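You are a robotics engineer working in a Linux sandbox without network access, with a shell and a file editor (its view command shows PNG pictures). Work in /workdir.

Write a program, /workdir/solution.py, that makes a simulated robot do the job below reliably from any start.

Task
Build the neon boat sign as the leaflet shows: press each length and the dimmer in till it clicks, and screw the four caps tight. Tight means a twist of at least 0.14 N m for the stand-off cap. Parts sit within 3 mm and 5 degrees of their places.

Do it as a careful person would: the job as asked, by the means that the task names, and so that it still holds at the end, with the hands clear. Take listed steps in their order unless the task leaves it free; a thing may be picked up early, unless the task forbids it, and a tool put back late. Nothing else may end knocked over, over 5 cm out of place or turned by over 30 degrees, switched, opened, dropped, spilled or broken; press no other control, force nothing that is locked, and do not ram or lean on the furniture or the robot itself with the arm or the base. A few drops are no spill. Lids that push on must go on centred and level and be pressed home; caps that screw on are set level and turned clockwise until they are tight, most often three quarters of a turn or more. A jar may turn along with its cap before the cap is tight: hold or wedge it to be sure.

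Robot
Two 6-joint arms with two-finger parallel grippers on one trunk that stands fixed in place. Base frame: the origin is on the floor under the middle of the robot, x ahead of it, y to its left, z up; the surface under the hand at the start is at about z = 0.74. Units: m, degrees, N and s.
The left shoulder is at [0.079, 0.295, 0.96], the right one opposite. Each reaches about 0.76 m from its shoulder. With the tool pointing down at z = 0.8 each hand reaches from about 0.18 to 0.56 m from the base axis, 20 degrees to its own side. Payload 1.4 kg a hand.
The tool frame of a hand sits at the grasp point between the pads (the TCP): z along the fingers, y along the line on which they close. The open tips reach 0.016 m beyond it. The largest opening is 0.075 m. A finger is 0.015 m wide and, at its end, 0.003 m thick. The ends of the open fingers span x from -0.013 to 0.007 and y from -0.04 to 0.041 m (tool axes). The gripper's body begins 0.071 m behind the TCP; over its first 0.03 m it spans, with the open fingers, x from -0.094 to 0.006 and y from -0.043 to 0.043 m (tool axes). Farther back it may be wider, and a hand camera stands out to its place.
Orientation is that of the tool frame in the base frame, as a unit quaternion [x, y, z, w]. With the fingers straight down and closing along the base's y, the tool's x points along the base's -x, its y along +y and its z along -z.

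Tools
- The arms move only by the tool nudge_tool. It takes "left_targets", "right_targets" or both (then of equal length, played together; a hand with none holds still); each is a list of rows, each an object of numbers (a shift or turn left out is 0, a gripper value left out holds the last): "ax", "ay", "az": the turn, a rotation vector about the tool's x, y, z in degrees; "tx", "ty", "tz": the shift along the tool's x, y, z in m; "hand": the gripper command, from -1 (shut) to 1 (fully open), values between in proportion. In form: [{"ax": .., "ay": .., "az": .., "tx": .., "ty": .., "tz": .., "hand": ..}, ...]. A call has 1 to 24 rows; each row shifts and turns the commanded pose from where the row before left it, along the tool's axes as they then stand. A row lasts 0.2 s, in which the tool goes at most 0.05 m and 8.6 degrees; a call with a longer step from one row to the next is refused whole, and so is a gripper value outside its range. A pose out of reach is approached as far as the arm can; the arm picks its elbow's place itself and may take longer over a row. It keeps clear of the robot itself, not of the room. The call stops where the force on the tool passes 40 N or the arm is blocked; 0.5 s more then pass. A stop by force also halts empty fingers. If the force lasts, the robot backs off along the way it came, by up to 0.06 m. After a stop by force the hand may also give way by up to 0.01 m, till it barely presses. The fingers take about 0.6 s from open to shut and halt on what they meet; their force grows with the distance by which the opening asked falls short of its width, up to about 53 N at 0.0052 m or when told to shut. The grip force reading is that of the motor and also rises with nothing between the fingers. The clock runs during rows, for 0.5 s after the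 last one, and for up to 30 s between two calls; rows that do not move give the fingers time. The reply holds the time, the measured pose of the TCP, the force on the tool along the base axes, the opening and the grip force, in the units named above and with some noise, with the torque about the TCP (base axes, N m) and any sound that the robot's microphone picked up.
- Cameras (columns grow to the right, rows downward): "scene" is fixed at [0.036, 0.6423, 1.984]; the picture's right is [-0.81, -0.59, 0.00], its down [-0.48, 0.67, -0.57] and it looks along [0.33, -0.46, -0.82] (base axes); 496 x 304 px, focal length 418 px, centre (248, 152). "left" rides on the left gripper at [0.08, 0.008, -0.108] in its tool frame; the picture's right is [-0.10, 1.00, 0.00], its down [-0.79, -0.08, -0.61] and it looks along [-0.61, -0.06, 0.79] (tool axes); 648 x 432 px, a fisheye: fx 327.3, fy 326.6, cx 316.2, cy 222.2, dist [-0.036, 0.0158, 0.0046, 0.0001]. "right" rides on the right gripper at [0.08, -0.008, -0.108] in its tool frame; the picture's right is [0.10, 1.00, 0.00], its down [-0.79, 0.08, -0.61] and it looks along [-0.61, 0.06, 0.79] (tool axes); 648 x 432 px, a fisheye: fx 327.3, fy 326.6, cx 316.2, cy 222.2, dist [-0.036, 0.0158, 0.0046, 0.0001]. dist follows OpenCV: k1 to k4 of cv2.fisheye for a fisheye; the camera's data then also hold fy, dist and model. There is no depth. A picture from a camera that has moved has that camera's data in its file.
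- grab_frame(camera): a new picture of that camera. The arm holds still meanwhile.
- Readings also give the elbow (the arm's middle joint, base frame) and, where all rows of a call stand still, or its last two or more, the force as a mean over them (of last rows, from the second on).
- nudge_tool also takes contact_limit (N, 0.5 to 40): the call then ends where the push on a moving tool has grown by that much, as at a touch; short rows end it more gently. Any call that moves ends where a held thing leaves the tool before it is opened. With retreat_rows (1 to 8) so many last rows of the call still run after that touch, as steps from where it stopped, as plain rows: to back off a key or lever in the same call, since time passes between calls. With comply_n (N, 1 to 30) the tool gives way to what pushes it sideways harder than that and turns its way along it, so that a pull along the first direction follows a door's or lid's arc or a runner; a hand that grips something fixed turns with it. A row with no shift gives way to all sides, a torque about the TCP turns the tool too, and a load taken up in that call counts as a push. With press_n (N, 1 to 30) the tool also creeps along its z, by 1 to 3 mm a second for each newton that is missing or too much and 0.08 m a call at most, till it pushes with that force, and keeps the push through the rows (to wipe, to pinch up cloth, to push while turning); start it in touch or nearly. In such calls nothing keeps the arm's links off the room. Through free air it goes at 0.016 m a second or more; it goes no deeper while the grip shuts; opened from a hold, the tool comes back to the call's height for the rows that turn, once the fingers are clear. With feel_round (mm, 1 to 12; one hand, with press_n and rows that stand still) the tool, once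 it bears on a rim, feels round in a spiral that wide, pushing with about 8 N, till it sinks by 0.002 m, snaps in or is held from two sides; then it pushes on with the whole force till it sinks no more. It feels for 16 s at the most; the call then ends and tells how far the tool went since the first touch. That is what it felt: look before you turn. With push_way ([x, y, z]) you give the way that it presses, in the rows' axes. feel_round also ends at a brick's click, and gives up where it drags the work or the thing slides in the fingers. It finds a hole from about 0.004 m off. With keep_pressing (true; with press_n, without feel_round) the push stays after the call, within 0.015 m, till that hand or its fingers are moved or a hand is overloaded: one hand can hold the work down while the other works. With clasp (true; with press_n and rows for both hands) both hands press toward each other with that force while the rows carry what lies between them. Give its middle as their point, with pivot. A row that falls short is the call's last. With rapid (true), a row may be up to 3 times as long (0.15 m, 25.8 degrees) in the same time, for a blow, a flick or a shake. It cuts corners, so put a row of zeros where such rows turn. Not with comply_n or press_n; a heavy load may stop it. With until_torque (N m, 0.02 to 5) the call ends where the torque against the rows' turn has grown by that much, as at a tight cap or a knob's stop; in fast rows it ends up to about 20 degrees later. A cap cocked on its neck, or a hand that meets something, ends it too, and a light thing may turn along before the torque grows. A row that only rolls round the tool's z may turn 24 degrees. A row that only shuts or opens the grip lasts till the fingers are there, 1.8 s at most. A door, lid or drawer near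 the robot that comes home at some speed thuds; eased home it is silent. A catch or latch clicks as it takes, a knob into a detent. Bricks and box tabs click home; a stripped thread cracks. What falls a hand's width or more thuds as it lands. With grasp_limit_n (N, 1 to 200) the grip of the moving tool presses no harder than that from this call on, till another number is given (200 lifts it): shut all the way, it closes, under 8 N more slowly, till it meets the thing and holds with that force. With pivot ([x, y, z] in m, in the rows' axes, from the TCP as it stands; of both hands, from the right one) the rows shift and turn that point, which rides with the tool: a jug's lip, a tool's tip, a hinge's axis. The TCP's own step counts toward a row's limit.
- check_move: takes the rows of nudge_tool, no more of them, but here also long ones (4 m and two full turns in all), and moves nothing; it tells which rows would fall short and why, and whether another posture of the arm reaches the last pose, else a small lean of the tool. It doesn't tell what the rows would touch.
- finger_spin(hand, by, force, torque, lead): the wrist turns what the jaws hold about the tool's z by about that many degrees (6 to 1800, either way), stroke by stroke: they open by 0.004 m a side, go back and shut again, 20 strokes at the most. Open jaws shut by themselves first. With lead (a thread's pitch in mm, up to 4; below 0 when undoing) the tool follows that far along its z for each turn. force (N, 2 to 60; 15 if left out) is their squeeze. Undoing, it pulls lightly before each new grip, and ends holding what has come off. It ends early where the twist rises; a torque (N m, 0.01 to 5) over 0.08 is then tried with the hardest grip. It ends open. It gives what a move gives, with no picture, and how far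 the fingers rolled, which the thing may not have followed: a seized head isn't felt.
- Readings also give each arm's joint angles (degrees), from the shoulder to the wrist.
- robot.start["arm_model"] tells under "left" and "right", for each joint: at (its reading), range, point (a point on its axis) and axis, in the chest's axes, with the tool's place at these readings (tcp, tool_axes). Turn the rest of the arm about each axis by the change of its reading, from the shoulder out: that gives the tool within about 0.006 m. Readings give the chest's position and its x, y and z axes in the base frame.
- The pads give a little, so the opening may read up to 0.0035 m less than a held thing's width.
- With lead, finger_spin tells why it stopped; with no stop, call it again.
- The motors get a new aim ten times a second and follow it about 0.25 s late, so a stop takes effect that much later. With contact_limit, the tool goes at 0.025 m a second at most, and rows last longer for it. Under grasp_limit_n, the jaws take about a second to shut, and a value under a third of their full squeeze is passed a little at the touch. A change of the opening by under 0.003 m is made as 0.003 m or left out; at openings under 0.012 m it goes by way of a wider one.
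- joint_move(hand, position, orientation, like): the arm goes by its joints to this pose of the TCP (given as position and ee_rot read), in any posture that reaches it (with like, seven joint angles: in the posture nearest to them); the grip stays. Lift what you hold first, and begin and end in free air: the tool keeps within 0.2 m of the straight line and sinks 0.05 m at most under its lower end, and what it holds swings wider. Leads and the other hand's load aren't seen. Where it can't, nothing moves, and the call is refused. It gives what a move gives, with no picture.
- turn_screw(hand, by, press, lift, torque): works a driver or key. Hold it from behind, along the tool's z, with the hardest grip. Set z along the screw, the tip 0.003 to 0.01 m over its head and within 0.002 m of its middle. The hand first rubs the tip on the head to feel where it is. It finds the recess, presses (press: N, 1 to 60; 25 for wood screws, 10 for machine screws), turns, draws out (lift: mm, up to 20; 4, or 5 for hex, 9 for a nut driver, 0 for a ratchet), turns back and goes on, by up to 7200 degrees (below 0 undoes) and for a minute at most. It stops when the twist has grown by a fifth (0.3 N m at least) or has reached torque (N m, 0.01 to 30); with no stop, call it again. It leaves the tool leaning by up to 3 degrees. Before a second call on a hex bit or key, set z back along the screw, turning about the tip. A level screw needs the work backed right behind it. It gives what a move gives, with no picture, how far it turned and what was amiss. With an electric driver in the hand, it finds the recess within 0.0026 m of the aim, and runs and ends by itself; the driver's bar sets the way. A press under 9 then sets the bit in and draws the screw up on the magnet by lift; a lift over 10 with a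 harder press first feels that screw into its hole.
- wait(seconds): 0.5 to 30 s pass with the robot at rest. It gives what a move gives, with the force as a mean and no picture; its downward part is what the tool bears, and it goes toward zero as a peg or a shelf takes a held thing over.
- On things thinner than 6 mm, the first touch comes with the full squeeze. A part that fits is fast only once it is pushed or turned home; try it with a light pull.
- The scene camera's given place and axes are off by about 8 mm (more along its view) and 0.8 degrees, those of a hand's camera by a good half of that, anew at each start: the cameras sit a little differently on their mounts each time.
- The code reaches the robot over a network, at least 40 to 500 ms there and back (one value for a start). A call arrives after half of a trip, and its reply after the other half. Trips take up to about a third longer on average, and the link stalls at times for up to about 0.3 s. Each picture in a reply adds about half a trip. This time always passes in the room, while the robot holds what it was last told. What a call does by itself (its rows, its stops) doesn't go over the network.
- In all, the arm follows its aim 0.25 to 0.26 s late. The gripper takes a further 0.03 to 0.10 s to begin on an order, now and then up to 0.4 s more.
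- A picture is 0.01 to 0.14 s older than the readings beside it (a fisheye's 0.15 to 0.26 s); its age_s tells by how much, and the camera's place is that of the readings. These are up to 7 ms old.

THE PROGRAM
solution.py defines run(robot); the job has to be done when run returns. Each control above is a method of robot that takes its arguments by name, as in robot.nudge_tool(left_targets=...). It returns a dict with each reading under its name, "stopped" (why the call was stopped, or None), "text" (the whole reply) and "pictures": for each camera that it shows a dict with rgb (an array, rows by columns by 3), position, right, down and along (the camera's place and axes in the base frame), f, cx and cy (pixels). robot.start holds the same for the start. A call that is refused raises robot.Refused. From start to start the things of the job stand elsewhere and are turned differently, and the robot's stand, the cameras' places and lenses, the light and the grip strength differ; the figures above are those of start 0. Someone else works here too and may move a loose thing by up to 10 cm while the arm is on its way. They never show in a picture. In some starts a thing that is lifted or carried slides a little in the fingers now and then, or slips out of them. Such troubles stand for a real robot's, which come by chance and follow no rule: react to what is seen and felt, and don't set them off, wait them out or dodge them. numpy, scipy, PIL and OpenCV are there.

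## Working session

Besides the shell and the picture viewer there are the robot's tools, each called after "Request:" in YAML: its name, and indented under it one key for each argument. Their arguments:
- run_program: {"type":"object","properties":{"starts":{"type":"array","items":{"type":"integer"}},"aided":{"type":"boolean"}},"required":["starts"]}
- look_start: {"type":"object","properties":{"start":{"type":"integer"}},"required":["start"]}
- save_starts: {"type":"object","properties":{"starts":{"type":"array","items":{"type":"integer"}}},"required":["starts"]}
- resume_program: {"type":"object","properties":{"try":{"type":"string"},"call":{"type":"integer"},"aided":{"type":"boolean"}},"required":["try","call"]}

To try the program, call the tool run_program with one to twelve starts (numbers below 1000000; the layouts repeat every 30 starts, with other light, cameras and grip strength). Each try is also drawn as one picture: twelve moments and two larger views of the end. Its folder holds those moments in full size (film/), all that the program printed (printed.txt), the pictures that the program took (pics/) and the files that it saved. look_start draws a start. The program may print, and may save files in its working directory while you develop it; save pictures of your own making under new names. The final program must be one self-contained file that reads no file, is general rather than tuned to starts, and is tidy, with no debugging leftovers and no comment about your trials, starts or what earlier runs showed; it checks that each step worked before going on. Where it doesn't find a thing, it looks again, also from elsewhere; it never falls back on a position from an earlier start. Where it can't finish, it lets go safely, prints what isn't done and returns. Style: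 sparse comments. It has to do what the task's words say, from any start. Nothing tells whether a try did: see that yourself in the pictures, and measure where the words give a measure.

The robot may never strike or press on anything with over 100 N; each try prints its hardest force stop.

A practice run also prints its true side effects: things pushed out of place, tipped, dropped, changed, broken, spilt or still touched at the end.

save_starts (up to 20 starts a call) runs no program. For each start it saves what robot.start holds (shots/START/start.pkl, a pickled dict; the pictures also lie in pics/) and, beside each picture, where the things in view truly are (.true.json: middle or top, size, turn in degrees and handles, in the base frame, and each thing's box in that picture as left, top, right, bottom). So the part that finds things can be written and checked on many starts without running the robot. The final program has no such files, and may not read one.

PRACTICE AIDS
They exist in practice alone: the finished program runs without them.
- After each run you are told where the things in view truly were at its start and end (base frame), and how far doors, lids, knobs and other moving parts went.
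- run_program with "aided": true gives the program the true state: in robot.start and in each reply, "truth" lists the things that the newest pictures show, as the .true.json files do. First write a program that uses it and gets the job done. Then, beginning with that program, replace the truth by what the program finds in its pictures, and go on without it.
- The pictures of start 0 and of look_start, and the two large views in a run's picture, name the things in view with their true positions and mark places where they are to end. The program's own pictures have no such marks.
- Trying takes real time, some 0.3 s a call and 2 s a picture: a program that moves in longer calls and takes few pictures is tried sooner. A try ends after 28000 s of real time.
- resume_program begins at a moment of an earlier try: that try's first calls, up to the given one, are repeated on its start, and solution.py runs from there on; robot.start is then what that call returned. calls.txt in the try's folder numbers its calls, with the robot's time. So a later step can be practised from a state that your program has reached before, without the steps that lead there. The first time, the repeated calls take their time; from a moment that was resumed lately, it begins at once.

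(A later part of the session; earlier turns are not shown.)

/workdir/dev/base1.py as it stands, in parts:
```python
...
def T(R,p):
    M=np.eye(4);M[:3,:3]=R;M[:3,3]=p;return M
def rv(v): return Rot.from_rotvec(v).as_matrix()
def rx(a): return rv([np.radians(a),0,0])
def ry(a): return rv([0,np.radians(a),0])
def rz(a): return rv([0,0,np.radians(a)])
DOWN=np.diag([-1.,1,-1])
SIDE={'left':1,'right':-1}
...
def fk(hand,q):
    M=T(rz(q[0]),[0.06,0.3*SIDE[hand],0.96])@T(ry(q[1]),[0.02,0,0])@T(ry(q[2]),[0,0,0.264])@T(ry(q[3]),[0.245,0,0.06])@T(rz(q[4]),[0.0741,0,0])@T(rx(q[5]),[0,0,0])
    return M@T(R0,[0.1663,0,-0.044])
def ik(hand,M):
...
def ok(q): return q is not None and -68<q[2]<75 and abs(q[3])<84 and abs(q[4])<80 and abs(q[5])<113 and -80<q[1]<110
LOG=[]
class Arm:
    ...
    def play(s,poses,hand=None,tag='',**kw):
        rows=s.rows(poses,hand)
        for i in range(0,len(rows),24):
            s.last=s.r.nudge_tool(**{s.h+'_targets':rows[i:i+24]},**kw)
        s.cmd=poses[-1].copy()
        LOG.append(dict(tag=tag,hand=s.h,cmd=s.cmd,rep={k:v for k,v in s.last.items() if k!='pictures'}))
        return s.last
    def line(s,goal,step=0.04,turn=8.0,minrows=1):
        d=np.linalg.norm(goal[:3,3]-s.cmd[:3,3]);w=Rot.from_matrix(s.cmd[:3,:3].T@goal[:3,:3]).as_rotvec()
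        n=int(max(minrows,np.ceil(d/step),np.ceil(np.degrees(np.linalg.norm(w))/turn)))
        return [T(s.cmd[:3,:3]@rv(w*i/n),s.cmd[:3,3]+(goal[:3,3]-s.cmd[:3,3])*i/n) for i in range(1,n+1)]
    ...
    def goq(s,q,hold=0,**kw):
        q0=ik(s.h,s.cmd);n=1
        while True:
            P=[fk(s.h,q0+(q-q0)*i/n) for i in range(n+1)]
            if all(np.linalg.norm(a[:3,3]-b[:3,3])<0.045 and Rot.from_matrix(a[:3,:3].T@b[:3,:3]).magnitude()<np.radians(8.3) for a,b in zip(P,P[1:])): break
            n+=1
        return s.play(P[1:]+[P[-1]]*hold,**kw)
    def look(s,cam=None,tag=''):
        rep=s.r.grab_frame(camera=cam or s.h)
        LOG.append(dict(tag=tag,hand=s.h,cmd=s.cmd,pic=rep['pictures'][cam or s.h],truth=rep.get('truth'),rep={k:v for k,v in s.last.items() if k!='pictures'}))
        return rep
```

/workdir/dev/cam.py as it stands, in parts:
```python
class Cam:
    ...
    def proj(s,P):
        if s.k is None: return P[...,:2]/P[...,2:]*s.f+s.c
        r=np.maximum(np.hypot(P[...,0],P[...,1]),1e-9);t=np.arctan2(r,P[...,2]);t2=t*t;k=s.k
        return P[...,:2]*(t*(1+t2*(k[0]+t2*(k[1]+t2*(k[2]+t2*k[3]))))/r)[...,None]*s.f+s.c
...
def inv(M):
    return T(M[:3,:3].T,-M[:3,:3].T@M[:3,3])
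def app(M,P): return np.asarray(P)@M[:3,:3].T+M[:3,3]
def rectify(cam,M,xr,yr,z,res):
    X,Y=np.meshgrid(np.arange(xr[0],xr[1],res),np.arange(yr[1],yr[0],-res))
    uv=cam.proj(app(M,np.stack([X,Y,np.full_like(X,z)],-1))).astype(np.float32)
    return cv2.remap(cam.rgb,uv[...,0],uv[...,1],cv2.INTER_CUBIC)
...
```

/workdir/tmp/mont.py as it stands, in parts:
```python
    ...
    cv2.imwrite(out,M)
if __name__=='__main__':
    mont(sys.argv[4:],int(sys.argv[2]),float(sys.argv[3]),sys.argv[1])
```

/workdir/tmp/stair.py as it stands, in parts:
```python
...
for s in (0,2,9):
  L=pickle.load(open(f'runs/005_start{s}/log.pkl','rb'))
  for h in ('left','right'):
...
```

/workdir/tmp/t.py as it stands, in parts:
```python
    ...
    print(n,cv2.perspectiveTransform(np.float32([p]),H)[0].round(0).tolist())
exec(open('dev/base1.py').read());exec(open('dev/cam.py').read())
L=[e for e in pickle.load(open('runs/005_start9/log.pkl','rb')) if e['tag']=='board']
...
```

View /workdir/tmp/a.png

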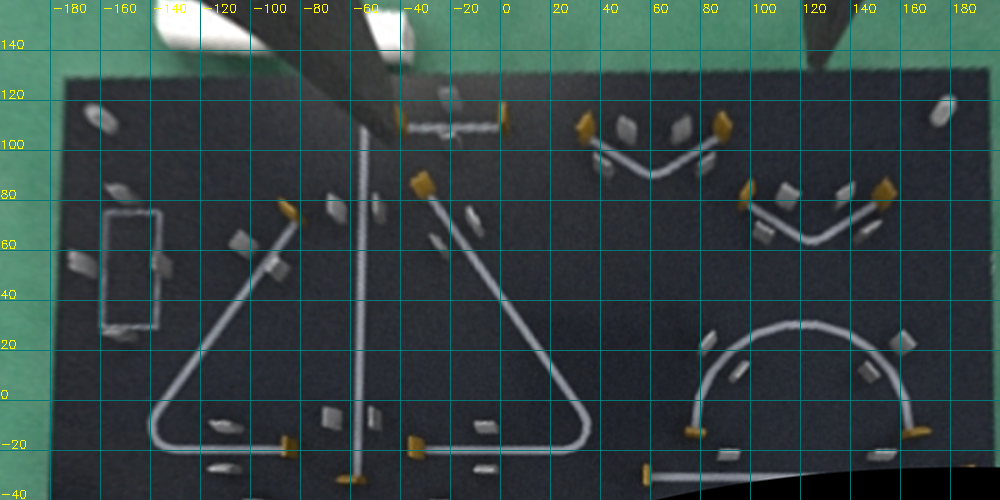

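```bash
cd /workdir; cat > dev/ba.py <<'E'
exec(open('dev/base1.py').read());exec(open('dev/cam.py').read())
from scipy.optimize import least_squares
def D(x): return T(rv(x[3:]),x[:3])
def smp(img,S): return cv2.remap(img,S[...,0].astype(np.float32),S[...,1].astype(np.float32),cv2.INTER_LINEAR,borderValue=np.nan)
def fillet(pts,r,n):
    pts=np.array(pts,float);out=[pts[0]]
    for a,b,c in zip(pts,pts[1:],pts[2:]):
        u=(a-b)/np.linalg.norm(a-b);v=(c-b)/np.linalg.norm(c-b);ang=np.arccos(u@v);d=r/np.tan(ang/2);m=(u+v)/np.linalg.norm(u+v);o=b+m*r/np.sin(ang/2)
        e1=b+u*d-o;s=-np.sign(u[0]*v[1]-u[1]*v[0])
        for t in np.linspace(0,np.pi-ang,12)*s: out.append(o+[e1[0]*np.cos(t)-e1[1]*np.sin(t),e1[0]*np.sin(t)+e1[1]*np.cos(t)])
    out=np.array(out+[pts[-1]]);s=np.r_[0,np.cumsum(np.linalg.norm(np.diff(out,axis=0),axis=1))];t=np.linspace(0,s[-1],n)
    return np.stack([np.interp(t,s,out[:,0]),np.interp(t,s,out[:,1])],1)
P0=dict(mast=[-65,-22,-65,118],pen=[-50,114,-14,114],deck=[-117,-44,-13,-44],hor=[50,-24,162,-24],g1=[70,-52,142,-52],g2=[86,-80,126,-80],
 jib=[-91,76,-153,-14,-91,-14,8],main=[-39,86,32,-14,-39,-14,8],hull=[-147,-46,-121,-76,-9,-76,17,-46,8],gull1=[23,110,48,94,73,110,8],gull2=[84,84,109,68,134,84,8],
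 sun=[106,-4,40],w1=[-71,-109,5,58],w2=[71,-109,5,58],dim=[-158,58,11,23])
NS=dict(mast=28,pen=8,deck=22,hor=24,g1=16,g2=9,jib=34,main=38,hull=38,gull1=13,gull2=13,sun=26,w1=32,w2=32,dim=28)
def curve(k,p,n):
    if k=='sun': t=np.linspace(0,np.pi,n);return np.stack([p[0]+p[2]*np.cos(t),p[1]+p[2]*np.sin(t)],1)
    if k[0]=='w': t=np.linspace(-1,1,n);return np.stack([p[0]+t*58,p[1]+p[2]*np.sin(t*58/p[3]*2*np.pi)],1)
    if k=='dim':
        c=[(p[0]+a*p[2],p[1]+b*p[3]) for a,b in((-1,-1),(1,-1),(1,1),(-1,1),(-1,-1))];return fillet(c,.1,n)
    if len(p)==4: return np.linspace(p[:2],p[2:],n)
    return fillet(np.reshape(p[:-1],(-1,2)),p[-1],n)
def model(par):
    P=[];Tn=[];W=[];K=[]
    for k,p in par.items():
        c=curve(k,p,NS[k]*4+1);P.append(c[2::4]);t=c[3::4]-c[1::4];Tn.append(t/np.linalg.norm(t,axis=1)[:,None]);W+=[1.5 if k=='dim' else 3]*NS[k];K+=[k]*NS[k]
    z=lambda a:np.c_[np.vstack(a),np.zeros(len(W))]
    return z(P)/1e3,z(Tn),np.array(W)/1e3,np.array(K)
def normals(c,M,P,Tn):
    uv=c.proj(app(M,P));t=c.proj(app(M,P+1e-3*Tn))-uv;n=np.stack([t[:,1],-t[:,0]],1);n/=np.linalg.norm(n,axis=1)[:,None]
    sc=np.sum(n*(c.proj(app(M,P+1e-3*np.cross(Tn,[0,0,1])))-uv),1)*1e3
    return uv,n*np.sign(sc)[:,None],abs(sc)
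def ridge(c,g,M,P,Tn,W,rng):
    uv,n,sc=normals(c,M,P,Tn);hw=np.maximum(W*sc/2,1.0)
    s=np.arange(-rng,rng+.01,.25);S=uv[:,None]+n[:,None]*s[:,None];o=(n*hw[:,None])[:,None]
    mid=(smp(g,S-.5*o)+smp(g,S+.5*o)+smp(g,S))/3;a=smp(g,S-2*o);b=smp(g,S+2*o)
    G=np.nan_to_num(mid-(a+b)/2);k=G.argmax(1);i=np.arange(len(k))
    good=(G[i,k]>12)&(k>0)&(k<len(s)-1)&(abs(a-b)[i,k]<.5*G[i,k])&(W*sc>1.2)
    return uv+n*s[k][:,None],n,good
t=np.linspace(-1,1,40)[1:-1]
EP=np.array([[a*.18,s*.135,0] for s in(-1,1) for a in t]+[[s*.18,a*.135,0] for s in(-1,1) for a in t]);EN=np.array([[0,s,0] for s in(-1,1) for a in t]+[[s,0,0] for s in(-1,1) for a in t],float)
def edge(c,g,M,rng):
    uv,n,sc=normals(c,M,EP,np.cross([0,0,1],EN));s=np.arange(-rng,rng+.01,.25);S=uv[:,None]+n[:,None]*s[:,None];o=n[:,None]*1.
    G=np.nan_to_num(smp(g,S+o)-smp(g,S-o));k=G.argmax(1);i=np.arange(len(k))
    far=np.sum((inv(M)[:3,3]-EP)*EN,1)<0
    return uv+n*s[k][:,None],n,(G[i,k]>15)&(k>0)&(k<len(s)-1)&far
def coarse(c,M,P,g):
    T0=np.zeros((150,200),np.float32);best=None
    c2=Cam.__new__(Cam);c2.__dict__=dict(c.__dict__);c2.rgb=g
    I=rectify(c2,M,(-.26,.26),(-.21,.21),0,0.002);I=np.clip(cv2.morphologyEx(I,cv2.MORPH_TOPHAT,np.ones((5,5))),0,30);I=cv2.GaussianBlur(I,(0,0),1.2)
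    for sc in (.88,.92,.96,1,1.04,1.08,1.12):
      for a in range(-6,7,2):
        Q=P@rz(a).T*sc;T0[:]=0;T0[np.round(75-Q[:,1]*500).astype(int).clip(0,149),np.round(100+Q[:,0]*500).astype(int).clip(0,199)]=1
        r=cv2.matchTemplate(I,T0,cv2.TM_CCORR);_,m,_,(x,y)=cv2.minMaxLoc(r)
        if best is None or m>best[0]: best=(m,a,sc,(x-30)*.002,(30-y)*.002)
    _,a,sc,x,y=best;cp=inv(M)[:3,3];o=np.array([x,y,0]);o=cp+(o-cp)/sc
    return M@T(rz(a),o)
def track(c,M,par,first=True):
    f=c.rgb.astype(np.float32);g=cv2.GaussianBlur(f[...,2]*.5+f[...,1]*.5,(0,0),.7);gg=cv2.GaussianBlur(f[...,1],(0,0),.6)
    P,Tn,W,K=model(par)
    if first: M=coarse(c,M,P,g)
    for rng in ((8,6,4,3,2.5) if first else (3,2.5)):
        Q,n,good=ridge(c,g,M,P,Tn,W,rng)
        r=least_squares(lambda x:np.sum((c.proj(app(M@D(x),P[good]))-Q[good])*n[good],1),np.zeros(6),loss='cauchy',f_scale=rng/5);M=M@D(r.x)
    return M,(Q,n,good),edge(c,gg,M,5),np.median(abs(r.fun))
if __name__=='__main__':
    V=[]
    for s,B in ((9,T(rz(-90),[0.395,-0.05,0.766])),(0,T(rz(-90),[0.495,-0.05,0.766])),(2,T(rz(-97),[0.394,-0.061,0.766]))):
        for e in pickle.load(open(f'runs/005_start{s}/log.pkl','rb')):
            if e['tag']=='board': c=Cam(e['pic']);V.append(dict(s=s,e=e,c=c,M=inv(c.pose)@B,B=B))
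    par={k:np.array(v,float) for k,v in P0.items()};keys=list(par);cut=np.cumsum([len(par[k]) for k in keys])[:-1]
    for it in range(5):
        for v in V: v['M'],v['r'],v['ed'],v['res']=track(v['c'],v['M'],par,it in(0,2)) if it!=2 else track(v['c'],inv(v['c'].pose)@v['B'],par)
        G=[v for v in V if v['r'][2].sum()>90 and v['res']<(.7 if it<2 else .35)]
        print(it,len(G),np.median([v['res'] for v in G]))
        x0=np.concatenate([par[k] for k in keys]);up=lambda x:dict(zip(keys,np.split(x,cut)))
        Pm=model(par)[0];dP=np.stack([(model(up(x0+np.eye(len(x0))[i]*.01))[0]-Pm)/.01 for i in range(len(x0))],-1)
        H=np.eye(len(x0))*.5;b=np.zeros(len(x0))
        for v in G:
            c,M=v['c'],v['M'];Q,n,g=v['r'];Q2,n2,g2=v['ed'];P=np.vstack([Pm[g],EP[g2]]);Q=np.vstack([Q[g],Q2[g2]]);n=np.vstack([n[g],n2[g2]])
            f=lambda M,P:np.sum((c.proj(app(M,P))-Q)*n,1)
            r=f(M,P);Jp=np.stack([(f(M,P+e*1e-5)-r)/1e-5 for e in np.eye(3)],1);Jx=np.c_[Jp,np.cross(P,Jp)]
            Jm=np.einsum('ni,nij->nj',Jp,np.concatenate([dP[g],np.zeros((g2.sum(),3,len(x0)))]))
            w=1/np.sqrt(1+(r/(1.5 if it<3 else .6))**2);Jx*=w[:,None];Jm*=w[:,None];r=r*w
            Pj=np.linalg.pinv(Jx);Jm-=Jx@(Pj@Jm);r-=Jx@(Pj@r);H+=Jm.T@Jm;b+=Jm.T@r
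        par=up(x0-np.linalg.solve(H,b))
    for k in keys: print(k,par[k].round(2).tolist())
    for v in V: v['M'],v['r'],v['ed'],v['res']=track(v['c'],v['M'],par,False)
    print([(int(v['r'][2].sum()),round(float(v['res']),2)) for v in V])
    pickle.dump((par,[dict(s=v['s'],e=v['e'],M=v['M'],B=v['B'],n=v['r'][2].sum(),res=v['res']) for v in V]),open('tmp/ba.pkl','wb'))
E
time python3 dev/ba.py
```

```text
0 132 0.3062071949211763
1 132 0.1053830277674306
2 132 0.011304041708602046
3 132 0.013592358923433613
4 132 0.011077362137615277
mast [-59.98, -22.0, -60.02, 118.15]
pen [-50.02, 113.58, -14.02, 113.56]
deck [-116.94, -41.13, -12.97, -41.11]
hor [49.97, -22.01, 161.98, -22.0]
g1 [70.0, -49.85, 141.99, -49.85]
g2 [85.99, -78.25, 125.99, -78.2]
jib [-87.67, 74.27, -148.66, -11.92, -92.32, -12.01, 9.33]
main [-36.31, 89.84, 36.28, -11.94, -37.24, -11.99, 9.28]
hull [-142.18, -44.31, -116.09, -74.28, -4.11, -74.24, 18.11, -48.94, 18.34]
gull1 [23.83, 111.22, 52.31, 92.88, 74.76, 107.41, 8.71]
gull2 [84.63, 84.96, 112.5, 66.69, 135.46, 81.65, 8.92]
sun [108.51, -3.76, 39.8]
w1 [-70.09, -108.25, 4.86, 58.34]
w2 [70.54, -108.21, 4.84, 58.19]
dim [-150.53, 58.34, 10.65, 22.53]
[(202, 0.01), (306, 0.01), (235, 0.01), (267, 0.0), (252, 0.01), (227, 0.01), (224, 0.01), (198, 0.01), (250, 0.01), (258, 0.01), (294, 0.01), (252, 0.02), (234, 0.01), (224, 0.01), (217, 0.02), (301, 0.01), (234, 0.01), (228, 0.02), (255, 0.0), (160, 0.02), (255, 0.01), (288, 0.01), (205, 0.01), (237, 0.01), (213, 0.02), (287, 0.0), (260, 0.01), (302, 0.01), (251, 0.01), (240, 0.01), (285, 0.01), (191, 0.02), (211, 0.02), (184, 0.01), (228, 0.02), (285, 0.01), (235, 0.01), (190, 0.01), (239, 0.01), (246, 0.01), (274, 0.01), (185, 0.02), (288, 0.01), (299, 0.0), (268, 0.01), (281, 0.01), (247, 0.01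), (215, 0.03), (240, 0.01), (207, 0.02), (243, 0.01), (301, 0.01), (282, 0.01), (250, 0.01), (232, 0.01), (275, 0.0), (281, 0.01), (291, 0.02), (277, 0.01), (253, 0.02), (285, 0.01), (241, 0.01), (289, 0.01), (240, 0.01), (265, 0.01), (216, 0.02), (231, 0.01), (227, 0.01), (254, 0.01), (183, 0.02), (284, 0.01), (291, 0.01), (230, 0.03), (249, 0.01), (256, 0.01), (255, 0.01), (274, 0.02), (260, 0.01), (205, 0.02), (271, 0.01), (185, 0.01), (191, 0.02), (215, 0.02), (223, 0.0), (283, 0.01), (253, 0.01), (217, 0.01), (226, 0.01), (194, 0.01), (292, 0.01), (239, 0.01), (267, 0.01), (253, 0.01), (235, 0.01), (217, 0.01), (197, 0.02), (237, 0.01), (251, 0.01), (299, 0.01), (265, 0.01), (219, 0.02), (196, 0.01), (232, 0.01), (275, 0.01), (245, 0.01), (225, 0.01), (270, 0.01), (154, 0.02), (251, 0.01), (277, 0.01), (206, 0.01), (232, 0.01), (206, 0.01), (280, 0.01), (176, 0.03), (256, 0.01), (296, 0.01), (228, 0.01), (235, 0.01), (282, 0.01), (178, 0.02), (202, 0.01), (171, 0.01), (247, 0.03), (278, 0.01), (237, 0.01), (183, 0.03), (243, 0.03), (254, 0.01), (281, 0.01), (186, 0.02), (293, 0.01)]
real	3m59.751s
user	3m53.641s
sys	0m3.919s
```

```bash
cd /workdir; python3 - <<'E'
s=open('dev/ba.py').read()
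s=s.replace("def ridge(","""def peak(G,s):
    k=G.argmax(1);i=np.arange(len(k));j=k.clip(2,len(s)-3);a,b,c=G[i,j-2],G[i,j],G[i,j+2]
    return s[j]+np.clip((a-c)/np.minimum(a-2*b+c,-1e-6),-2,2)*(s[1]-s[0])
def solve(c,M,P,Q,n,scale):
    for it in range(5):
        f=lambda P:np.sum((c.proj(app(M,P))-Q)*n,1)
        r=f(P);Jp=np.stack([(f(P+e*1e-5)-r)/1e-5 for e in np.eye(3)],1);J=np.c_[Jp,np.cross(P,Jp)];w=1/(1+(r/scale)**2)
        M=M@D(-np.linalg.solve(J.T@(J*w[:,None])+np.eye(6)*10,J.T@(w*r)))
    return M,r
def ridge(""")
s=s.replace("uv+n*s[k][:,None]","uv+n*peak(G,s)[:,None]")
s=s.replace("r=least_squares(lambda x:np.sum((c.proj(app(M@D(x),P[good]))-Q[good])*n[good],1),np.zeros(6),loss='cauchy',f_scale=rng/5);M=M@D(r.x)","M,r=solve(c,M,P[good],Q[good],n[good],rng/5)").replace("abs(r.fun)","abs(r)")
s=s.replace("    par={k:np.array(v,float) for k,v in P0.items()};","    par,V0=pickle.load(open('tmp/ba.pkl','rb'))\n    for v,v0 in zip(V,V0): v['M']=v0['M']\n    ")
s=s.replace("track(v['c'],v['M'],par,it in(0,2)) if it!=2 else track(v['c'],inv(v['c'].pose)@v['B'],par)","track(v['c'],v['M'],par,False)").replace("range(5):\n        for v","range(8):\n        for v")
s=s.replace("    print([(int","    #print([(int")
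open('dev/ba.py','w').write(s)
E
time python3 dev/ba.py
cat > tmp/t.py <<'E'
exec(open('dev/base1.py').read());exec(open('dev/cam.py').read())
par,V=pickle.load(open('tmp/ba.pkl','rb'))
X,Y=np.meshgrid(np.arange(-.19,.19,.00025),np.arange(.145,-.145,-.00025))
acc=0;wt=0
for v in V:
    c=Cam(v['e']['pic']);P=np.stack([X,Y,0*X],-1)[::4,::4];Pc=app(v['M'],P);uv=c.proj(Pc)
    cp=inv(v['M'])[:3,3];d=np.linalg.norm(Pc,axis=-1);w=((cp[2]/d)**14/d**2*(uv[...,1]>3)*(uv[...,1]<165)*(uv[...,0]>40)*(uv[...,0]<600)).astype(np.float32)
    w=cv2.resize(w,X.shape[::-1])[...,None]
    uv=cv2.resize(uv.astype(np.float32),None,fx=4,fy=4);uv=np.roll(uv,(-1,-1),(0,1))*.5+np.roll(uv,(-2,-2),(0,1))*.5
    acc=acc+cv2.remap(c.rgb,uv[...,0],uv[...,1],cv2.INTER_CUBIC)*w[:uv.shape[0],:uv.shape[1]];wt=wt+w
I=np.clip(acc/(wt+1e-12)*1.5,0,255).astype(np.uint8)
for x in range(-180,181,20): cv2.line(I,((x+190)*4,0),((x+190)*4,2000),(0,120,120),1);cv2.putText(I,str(x),((x+190)*4+2,12),0,.45,(255,255,0))
for y in range(-140,141,20): cv2.line(I,(0,(145-y)*4),(2000,(145-y)*4),(0,120,120),1);cv2.putText(I,str(y),(0,(145-y)*4-2),0,.45,(255,255,0))
cv2.imwrite('tmp/a.png',I[...,::-1])
E
time python3 tmp/t.py
```

```text
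0 132 0.05767084123136195
1 132 0.058238165350073784
2 132 0.058026643219945676
3 132 0.058442515925400354
4 132 0.057275301926446066
5 132 0.05720512904641492
6 132 0.057007723471810726
7 132 0.05693631353721125
mast [-59.98, -22.03, -60.03, 118.29]
pen [-50.02, 113.59, -14.03, 113.56]
deck [-116.86, -41.14, -12.94, -41.11]
hor [49.98, -22.02, 162.0, -22.01]
g1 [70.0, -49.87, 141.96, -49.86]
g2 [85.93, -78.25, 125.92, -78.22]
jib [-88.14, 73.61, -148.67, -11.94, -92.91, -12.02, 9.33]
main [-36.65, 90.31, 36.27, -11.95, -37.51, -11.99, 9.28]
hull [-142.27, -44.23, -116.08, -74.28, -4.12, -74.25, 18.14, -48.89, 18.36]
gull1 [23.83, 111.21, 52.33, 92.86, 74.9, 107.52, 8.65]
gull2 [84.53, 85.04, 112.46, 66.67, 135.23, 81.48, 9.04]
sun [108.51, -3.77, 39.8]
w1 [-70.11, -108.26, 4.86, 58.34]
w2 [70.53, -108.21, 4.84, 58.19]
dim [-150.52, 58.33, 10.62, 22.56]
real	0m38.356s
user	0m37.649s
sys	0m3.316s

real	0m21.810s
user	0m23.069s
sys	0m4.057s
```

View /workdir/tmp/a.png

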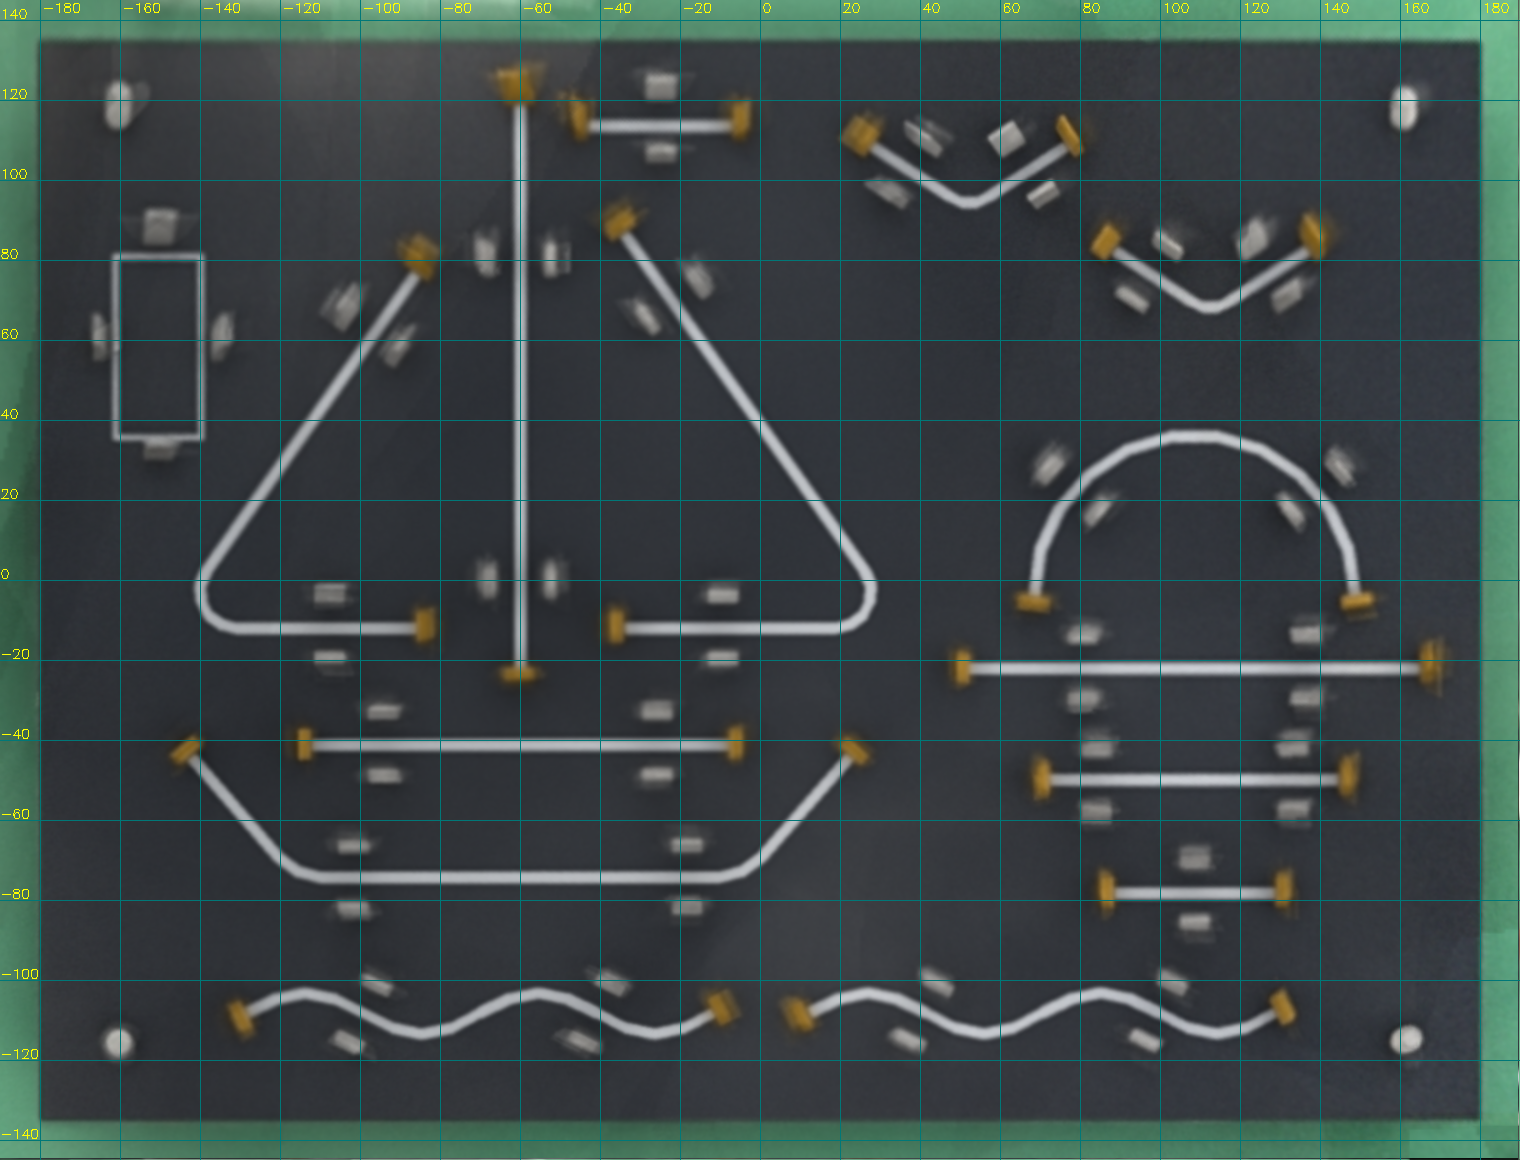

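```bash
cd /workdir; cat > tmp/kcal.py <<'E'
exec(open('dev/base1.py').read());exec(open('dev/cam.py').read())
from scipy.optimize import least_squares
par,V=pickle.load(open('tmp/ba.pkl','rb'))
def D(x): return T(rv(x[3:]),x[:3])
def chain(hand,q):
    Ls=[T(rz(q[0]),[0.06,0.3*SIDE[hand],0.96]),T(ry(q[1]),[0.02,0,0]),T(ry(q[2]),[0,0,0.264]),T(ry(q[3]),[0.245,0,0.06]),T(rz(q[4]),[0.0741,0,0]),T(rx(q[5]),[0,0,0])]
    out=[];M=np.eye(4)
    for l in Ls: M=M@l;out.append(M)
    return out
AX=[2,1,1,1,2,0]
def grav(hand,q):
    C=chain(hand,q);ms=[(1,1.47,[0,0,.13]),(2,.98,[.12,0,.055]),(3,.47,[.055,0,.03]),(4,.4,[.0,0,0]),(5,.75,[.07,0,-.01])]
    tau=np.zeros(6)
    for j in range(6):
        for b,m,c in ms:
            if b>=j: tau[j]+=C[j][:3,AX[j]]@np.cross(app(C[b],c)-C[j][:3,3],[0,0,-9.81*m])
    return tau
for s in (9,0,2):
  for h in ('left','right'):
    W=[v for v in V if v['s']==s and v['e']['hand']==h]
    rd=[T(Rot.from_quat(v['e']['rep'][h+'_ee_rot']).as_matrix(),v['e']['rep'][h+'_position']) for v in W]
    cams=[Cam(v['e']['pic']).pose for v in W]
    X=np.array([inv(a)@b for a,b in zip(rd,cams)]);X0=T(Rot.from_matrix(X[:,:3,:3]).mean().as_matrix(),X[:,:3,3].mean(0))
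    q=np.array([ik(h,c@inv(X0)) for c in cams]);qc=np.array([ik(h,v['e']['cmd']) for v in W]);g=np.array([grav(h,a) for a in q])
    dr=np.clip((qc-q)/np.array([.2,1,.8,.8,.7,.6]),-1,1)
    def res(x,mode):
        B=W[0]['B']@D(np.r_[0,0,x[30],0,0,x[31]]) if mode<4 else W[0]['B']@D(x[30:36]);out=[]
        for i,v in enumerate(W):
            qq=q[i]+x[:6]+(mode>0)*x[12:18]*g[i]+(mode>1)*x[18:24]*dr[i]+(mode>2)*x[24:30]*np.tanh(g[i]/.05)
            E=fk(h,qq)@X0@D(x[6:12])@v['M']@inv(B);p=fk(h,qq)[:3,3]
            out.append(np.r_[(app(E,p)-p)*1e3,np.degrees(Rot.from_matrix(E[:3,:3]).as_rotvec())*4])
        return np.r_[np.ravel(out),x*.05]
    r=res(np.zeros(36),0)[:-36].reshape(-1,6)/[1,1,1,4,4,4]
    print(s,h,'raw mean',r.mean(0).round(1),'sd',r.std(0).round(1),'mount sd',X[:,:3,3].std(0)*1e3,X0[:3,3])
    for mode in range(5):
        o=least_squares(res,np.zeros(36),args=(mode,));r=o.fun[:-36].reshape(-1,6)/[1,1,1,4,4,4];x=o.x
        print('  ',mode,r.std(0).round(2),end=' ')
        if mode>=3: print('off',x[:6].round(2),'cam',(x[6:9]*1e3).round(1),np.degrees(x[9:12]).round(2),'\n      g',x[12:18].round(2),'dir',x[18:24].round(2),'sg',x[24:30].round(2),'B',(x[30:]*1e3).round(1),end='')
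        print()
E
time python3 tmp/kcal.py
```

```text
9 left raw mean [ 2.9  0.6  3.8  0.   0.9 -0.1] sd [1.7 3.  1.2 0.3 0.4 0.3] mount sd [0.2561 0.665  0.2402] [ 0.0796  0.0079 -0.1072]
   0 [1.07 0.85 1.29 0.15 0.17 0.22] 
   1 [0.93 0.87 1.1  0.12 0.18 0.2 ] 
   2 [0.5  0.4  1.   0.12 0.13 0.11] 
   3 [0.52 0.4  1.   0.12 0.12 0.1 ] off [-0.41 -1.32  0.49 -0.38  0.69  1.34] cam [-4.8 -0.1 -1.4] [ 0.25  0.32 -1.19] 
      g [-0.    0.14 -0.09  0.52 -0.21 -5.85] dir [-0.18 -0.08  0.02 -0.04 -0.14 -0.11] sg [ 0.   -1.32  0.49  0.05  0.07  0.15] B [10.4 -9.9  0.   0.   0.   0. ]
   4 [0.22 0.22 0.21 0.05 0.04 0.04] off [ 0.    0.09 -0.22 -1.23  0.1  -0.41] cam [-1.3 -1.9 -0.1] [ 0.22 -0.48  0.03] 
      g [ 0.    0.04  0.07  0.35  0.2  -1.99] dir [-0.18 -0.08 -0.   -0.06 -0.17 -0.11] sg [-0.    0.09 -0.22  0.11  0.02  0.13] B [  1.3   2.9  -2.1 -14.1  -2.4  -0.3]
9 right raw mean [-1.9 -6.1  9.3 -1.1  1.4 -0. ] sd [3.4 2.4 2.3 0.6 0.4 0.3] mount sd [0.2526 0.2748 0.2297] [ 0.0798 -0.0079 -0.1073]
   0 [0.86 0.86 0.85 0.2  0.2  0.24] 
   1 [0.69 0.84 0.61 0.2  0.17 0.24] 
   2 [0.59 0.53 0.62 0.15 0.16 0.1 ] 
   3 [0.54 0.53 0.6  0.15 0.14 0.1 ] off [ 0.09 -1.01  0.56 -1.26  0.35  0.43] cam [ 1.1 -2.8  9.8] [-0.89  0.24 -0.61] 
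      g [-0.    0.1  -0.02  0.35  0.19  1.  ] dir [-0.14 -0.08 -0.07 -0.11 -0.16 -0.15] sg [ 0.   -1.01  0.56  0.18  0.07 -0.01] B [5.1 3.8 0.  0.  0.  0. ]
   4 [0.38 0.37 0.27 0.06 0.08 0.08] off [-0.   -0.14  0.14 -1.35  0.67  0.46] cam [ 0.6 -4.  11.2] [-0.89  0.25 -0.51] 
      g [ 0.    0.04 -0.02  0.41  0.77 -0.06] dir [-0.16 -0.07 -0.03 -0.1  -0.15 -0.12] sg [ 0.   -0.14  0.14  0.17  0.    0.07] B [-2.3  1.9 -0.5 -8.6  2.7  1.7]
0 left raw mean [ 1.6 -8.5  2.  -2.1 -0.2  0.4] sd [4.1 4.1 2.  0.3 0.3 0.2] mount sd [0.2052 0.4793 0.2218] [ 0.0797  0.0079 -0.1073]
   0 [0.97 1.3  1.43 0.13 0.15 0.18] 
   1 [0.86 1.27 1.39 0.16 0.13 0.17] 
   2 [0.55 0.65 1.01 0.12 0.08 0.12] 
   3 [0.55 0.65 1.   0.12 0.08 0.12] off [ 0.22  0.42 -0.43  0.11  1.03  4.25] cam [-6.9 -1.7 -6.3] [ 0.1   1.95 -2.33] 
      g [-0.    0.01  0.12  0.39 -0.23 -5.97] dir [-0.21 -0.15 -0.1  -0.12 -0.12 -0.09] sg [-0.    0.42 -0.43  0.18 -0.01  0.24] B [-3.1 -1.1  0.   0.   0.   0. ]
   4 [0.27 0.35 0.28 0.04 0.07 0.07] off [-0.    0.47  0.5   0.35  0.41 -0.45] cam [ 3.2 -1.4 -7.3] [ 0.1  -0.67  1.03] 
      g [-0.    0.03 -0.12  0.42  0.38 -3.45] dir [-0.18 -0.12 -0.07 -0.07 -0.17 -0.14] sg [0.   0.47 0.5  0.2  0.01 0.17] B [ -0.   -7.9  -8.7 -22.7   0.3  -1.7]
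0 right raw mean [-2.8 -9.3  2.3 -0.1  3.4 -0.5] sd [4.9 5.7 4.1 0.6 0.4 0.3] mount sd [0.3288 0.4496 0.3121] [ 0.0799 -0.0078 -0.1074]
   0 [2.04 1.81 2.07 0.18 0.2  0.24] 
   1 [1.1  1.34 0.91 0.21 0.33 0.2 ] 
   2 [1.08 1.02 0.92 0.18 0.32 0.07] 
   3 [1.09 1.02 0.92 0.18 0.32 0.07] off [ 1.17 -3.15  2.35 -0.33 -1.66 -9.61] cam [18.2  6.4  8.8] [-0.43 -5.43  7.36] 
      g [ 0.    0.28 -0.8   1.18  0.86  0.22] dir [-0.14 -0.11 -0.15 -0.1  -0.14 -0.15] sg [ 0.   -3.16  2.35  0.07  0.04 -0.02] B [24.  12.2  0.   0.   0.   0. ]
   4 [0.33 0.32 0.34 0.06 0.05 0.04] off [-0.   -0.23  0.22 -2.56 -1.44  0.41] cam [-2.1  2.3  9.8] [-0.45  0.7  -0.47] 
      g [-0.    0.05 -0.17  0.48  0.62  0.02] dir [-0.17 -0.06 -0.04 -0.03 -0.14 -0.13] sg [-0.   -0.23  0.22  0.16  0.02  0.01] B [ 3.1 13.2  1.2 -4.9  2.8 -7.6]
2 left raw mean [-2.3 -9.1  0.4 -3.6  0.9  2.8] sd [5.6 3.1 3.5 0.6 0.4 0.5] mount sd [0.3215 0.4044 0.1855] [ 0.0797  0.0077 -0.1072]
   0 [1.61 1.55 1.76 0.15 0.2  0.26] 
   1 [1.16 1.1  1.25 0.25 0.19 0.25] 
   2 [0.97 0.9  0.95 0.22 0.15 0.15] 
   3 [0.92 0.91 0.97 0.21 0.17 0.14] off [-0.17  1.58 -1.66  1.17  2.51 -0.68] cam [ 9.1 -2.1 -6. ] [-0.49 -2.14  2.86] 
      g [ 0.   -0.12  0.39  0.31 -0.45  4.45] dir [-0.17 -0.11  0.03  0.01 -0.01 -0.22] sg [-0.    1.59 -1.67  0.09  0.17 -0.33] B [-5.6 10.   0.   0.   0.   0. ]
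   4 [0.46 0.52 0.27 0.08 0.06 0.08] off [ 0.    0.16  0.02  1.8   1.94 -1.16] cam [10.3 -0.2 -6.9] [-0.5  -2.22  2.9 ] 
      g [-0.    0.05  0.01  0.48  0.6  -1.97] dir [-0.17 -0.13 -0.05 -0.07 -0.11 -0.19] sg [0.   0.16 0.02 0.08 0.06 0.14] B [ -4.9  -7.7  -2.2 -19.3  -1.3  17. ]
2 right raw mean [-2.8 -0.6  4.7 -0.2 -1.3  5.9] sd [7.  3.8 2.7 1.1 1.4 0.5] mount sd [0.1585 0.2741 0.1822] [ 0.0798 -0.0078 -0.1072]
   0 [0.75 1.16 0.7  0.27 0.19 0.3 ] 
   1 [0.67 1.13 0.65 0.23 0.14 0.3 ] 
   2 [0.51 0.4  0.6  0.16 0.09 0.12] 
   3 [0.38 0.35 0.57 0.15 0.09 0.12] off [-1.02 -0.15  0.4   0.46 -0.02 -3.57] cam [22.7  5.9  9.3] [-0.39 -5.81  7.31] 
      g [-0.    0.02 -0.11  0.03 -0.96  3.26] dir [-0.18 -0.09  0.03 -0.12 -0.14 -0.2 ] sg [-0.   -0.15  0.4   0.17  0.12 -0.22] B [ 3.4 -8.9  0.   0.   0.   0. ]
   4 [0.22 0.21 0.23 0.06 0.07 0.06] off [ 0.    0.17  0.35  0.56  0.58 -0.91] cam [17.1  4.3  9.5] [-0.42 -4.26  5.29] 
      g [ 0.    0.04 -0.09  0.34  0.82 -0.56] dir [-0.17 -0.07  0.03 -0.08 -0.12 -0.17] sg [-0.    0.17  0.35  0.13  0.01  0.01] B [ -5.1  -9.1  -2.8 -19.   -2.6   8.2]
real	2m51.661s
user	2m49.375s
sys	0m0.235s
```

```bash
cd /workdir
cat dev/base1.py > solution.py; cat >> solution.py <<'E'
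def run(robot):
    t0=time.time()
    L=Arm(robot,'left');R=Arm(robot,'right')
    for A in (L,R):
        A.goq(ik(A.h,T(rz(10*SIDE[A.h])@ry(20)@DOWN,[0.36,0.42*SIDE[A.h],0.84])))
        for w in (1,.5,0,-.4,-.68,-1):
            A.play([A.cmd]*3,hand=w);A.look(tag='fing')
    L.goq(ik('left',T(rz(-60)@ry(-45)@DOWN,[0.36,0.10,0.92])),hand=0)
    R.goq(ik('right',T(rz(70)@ry(-10)@DOWN,[0.37,-0.02,0.92])),hand=1);R.look(tag='other')
    R.goq(ik('right',T(rz(90)@ry(-30)@DOWN,[0.37,-0.03,0.89])),hand=1);R.look(tag='other')
    L.goq(ik('left',T(rz(0)@DOWN,[0.37,0.08,0.88])),hand=-1);R.look(tag='other')
    print(time.time()-t0)
    pickle.dump(LOG,open('log.pkl','wb'))
E
python3 - <<'E'
exec(open('dev/base1.py').read())
for h,M in (('left',T(rz(10)@ry(20)@DOWN,[0.36,0.42,0.84])),('left',T(rz(-60)@ry(-45)@DOWN,[0.36,0.10,0.92])),('right',T(rz(70)@ry(-10)@DOWN,[0.37,-0.02,0.92])),('right',T(rz(90)@ry(-30)@DOWN,[0.37,-0.03,0.89])),('left',T(rz(0)@DOWN,[0.37,0.08,0.88]))): print(ik(h,M),ok(ik(h,M)))
E
```

```text
[ 19.0582  46.0454 -10.8241  74.5486   3.0867   8.5202] True
[-25.9777  -3.0722  39.6619  13.7576 -23.3057  25.5175] True
[ 42.9895  33.8977 -16.8385  64.013    4.5232 -26.6572] True
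[ 35.967   22.1326   9.7249  39.4112  23.8709 -50.0396] True
[-31.8597  34.8608  -8.2208  63.36     0.     -31.8597] True
```

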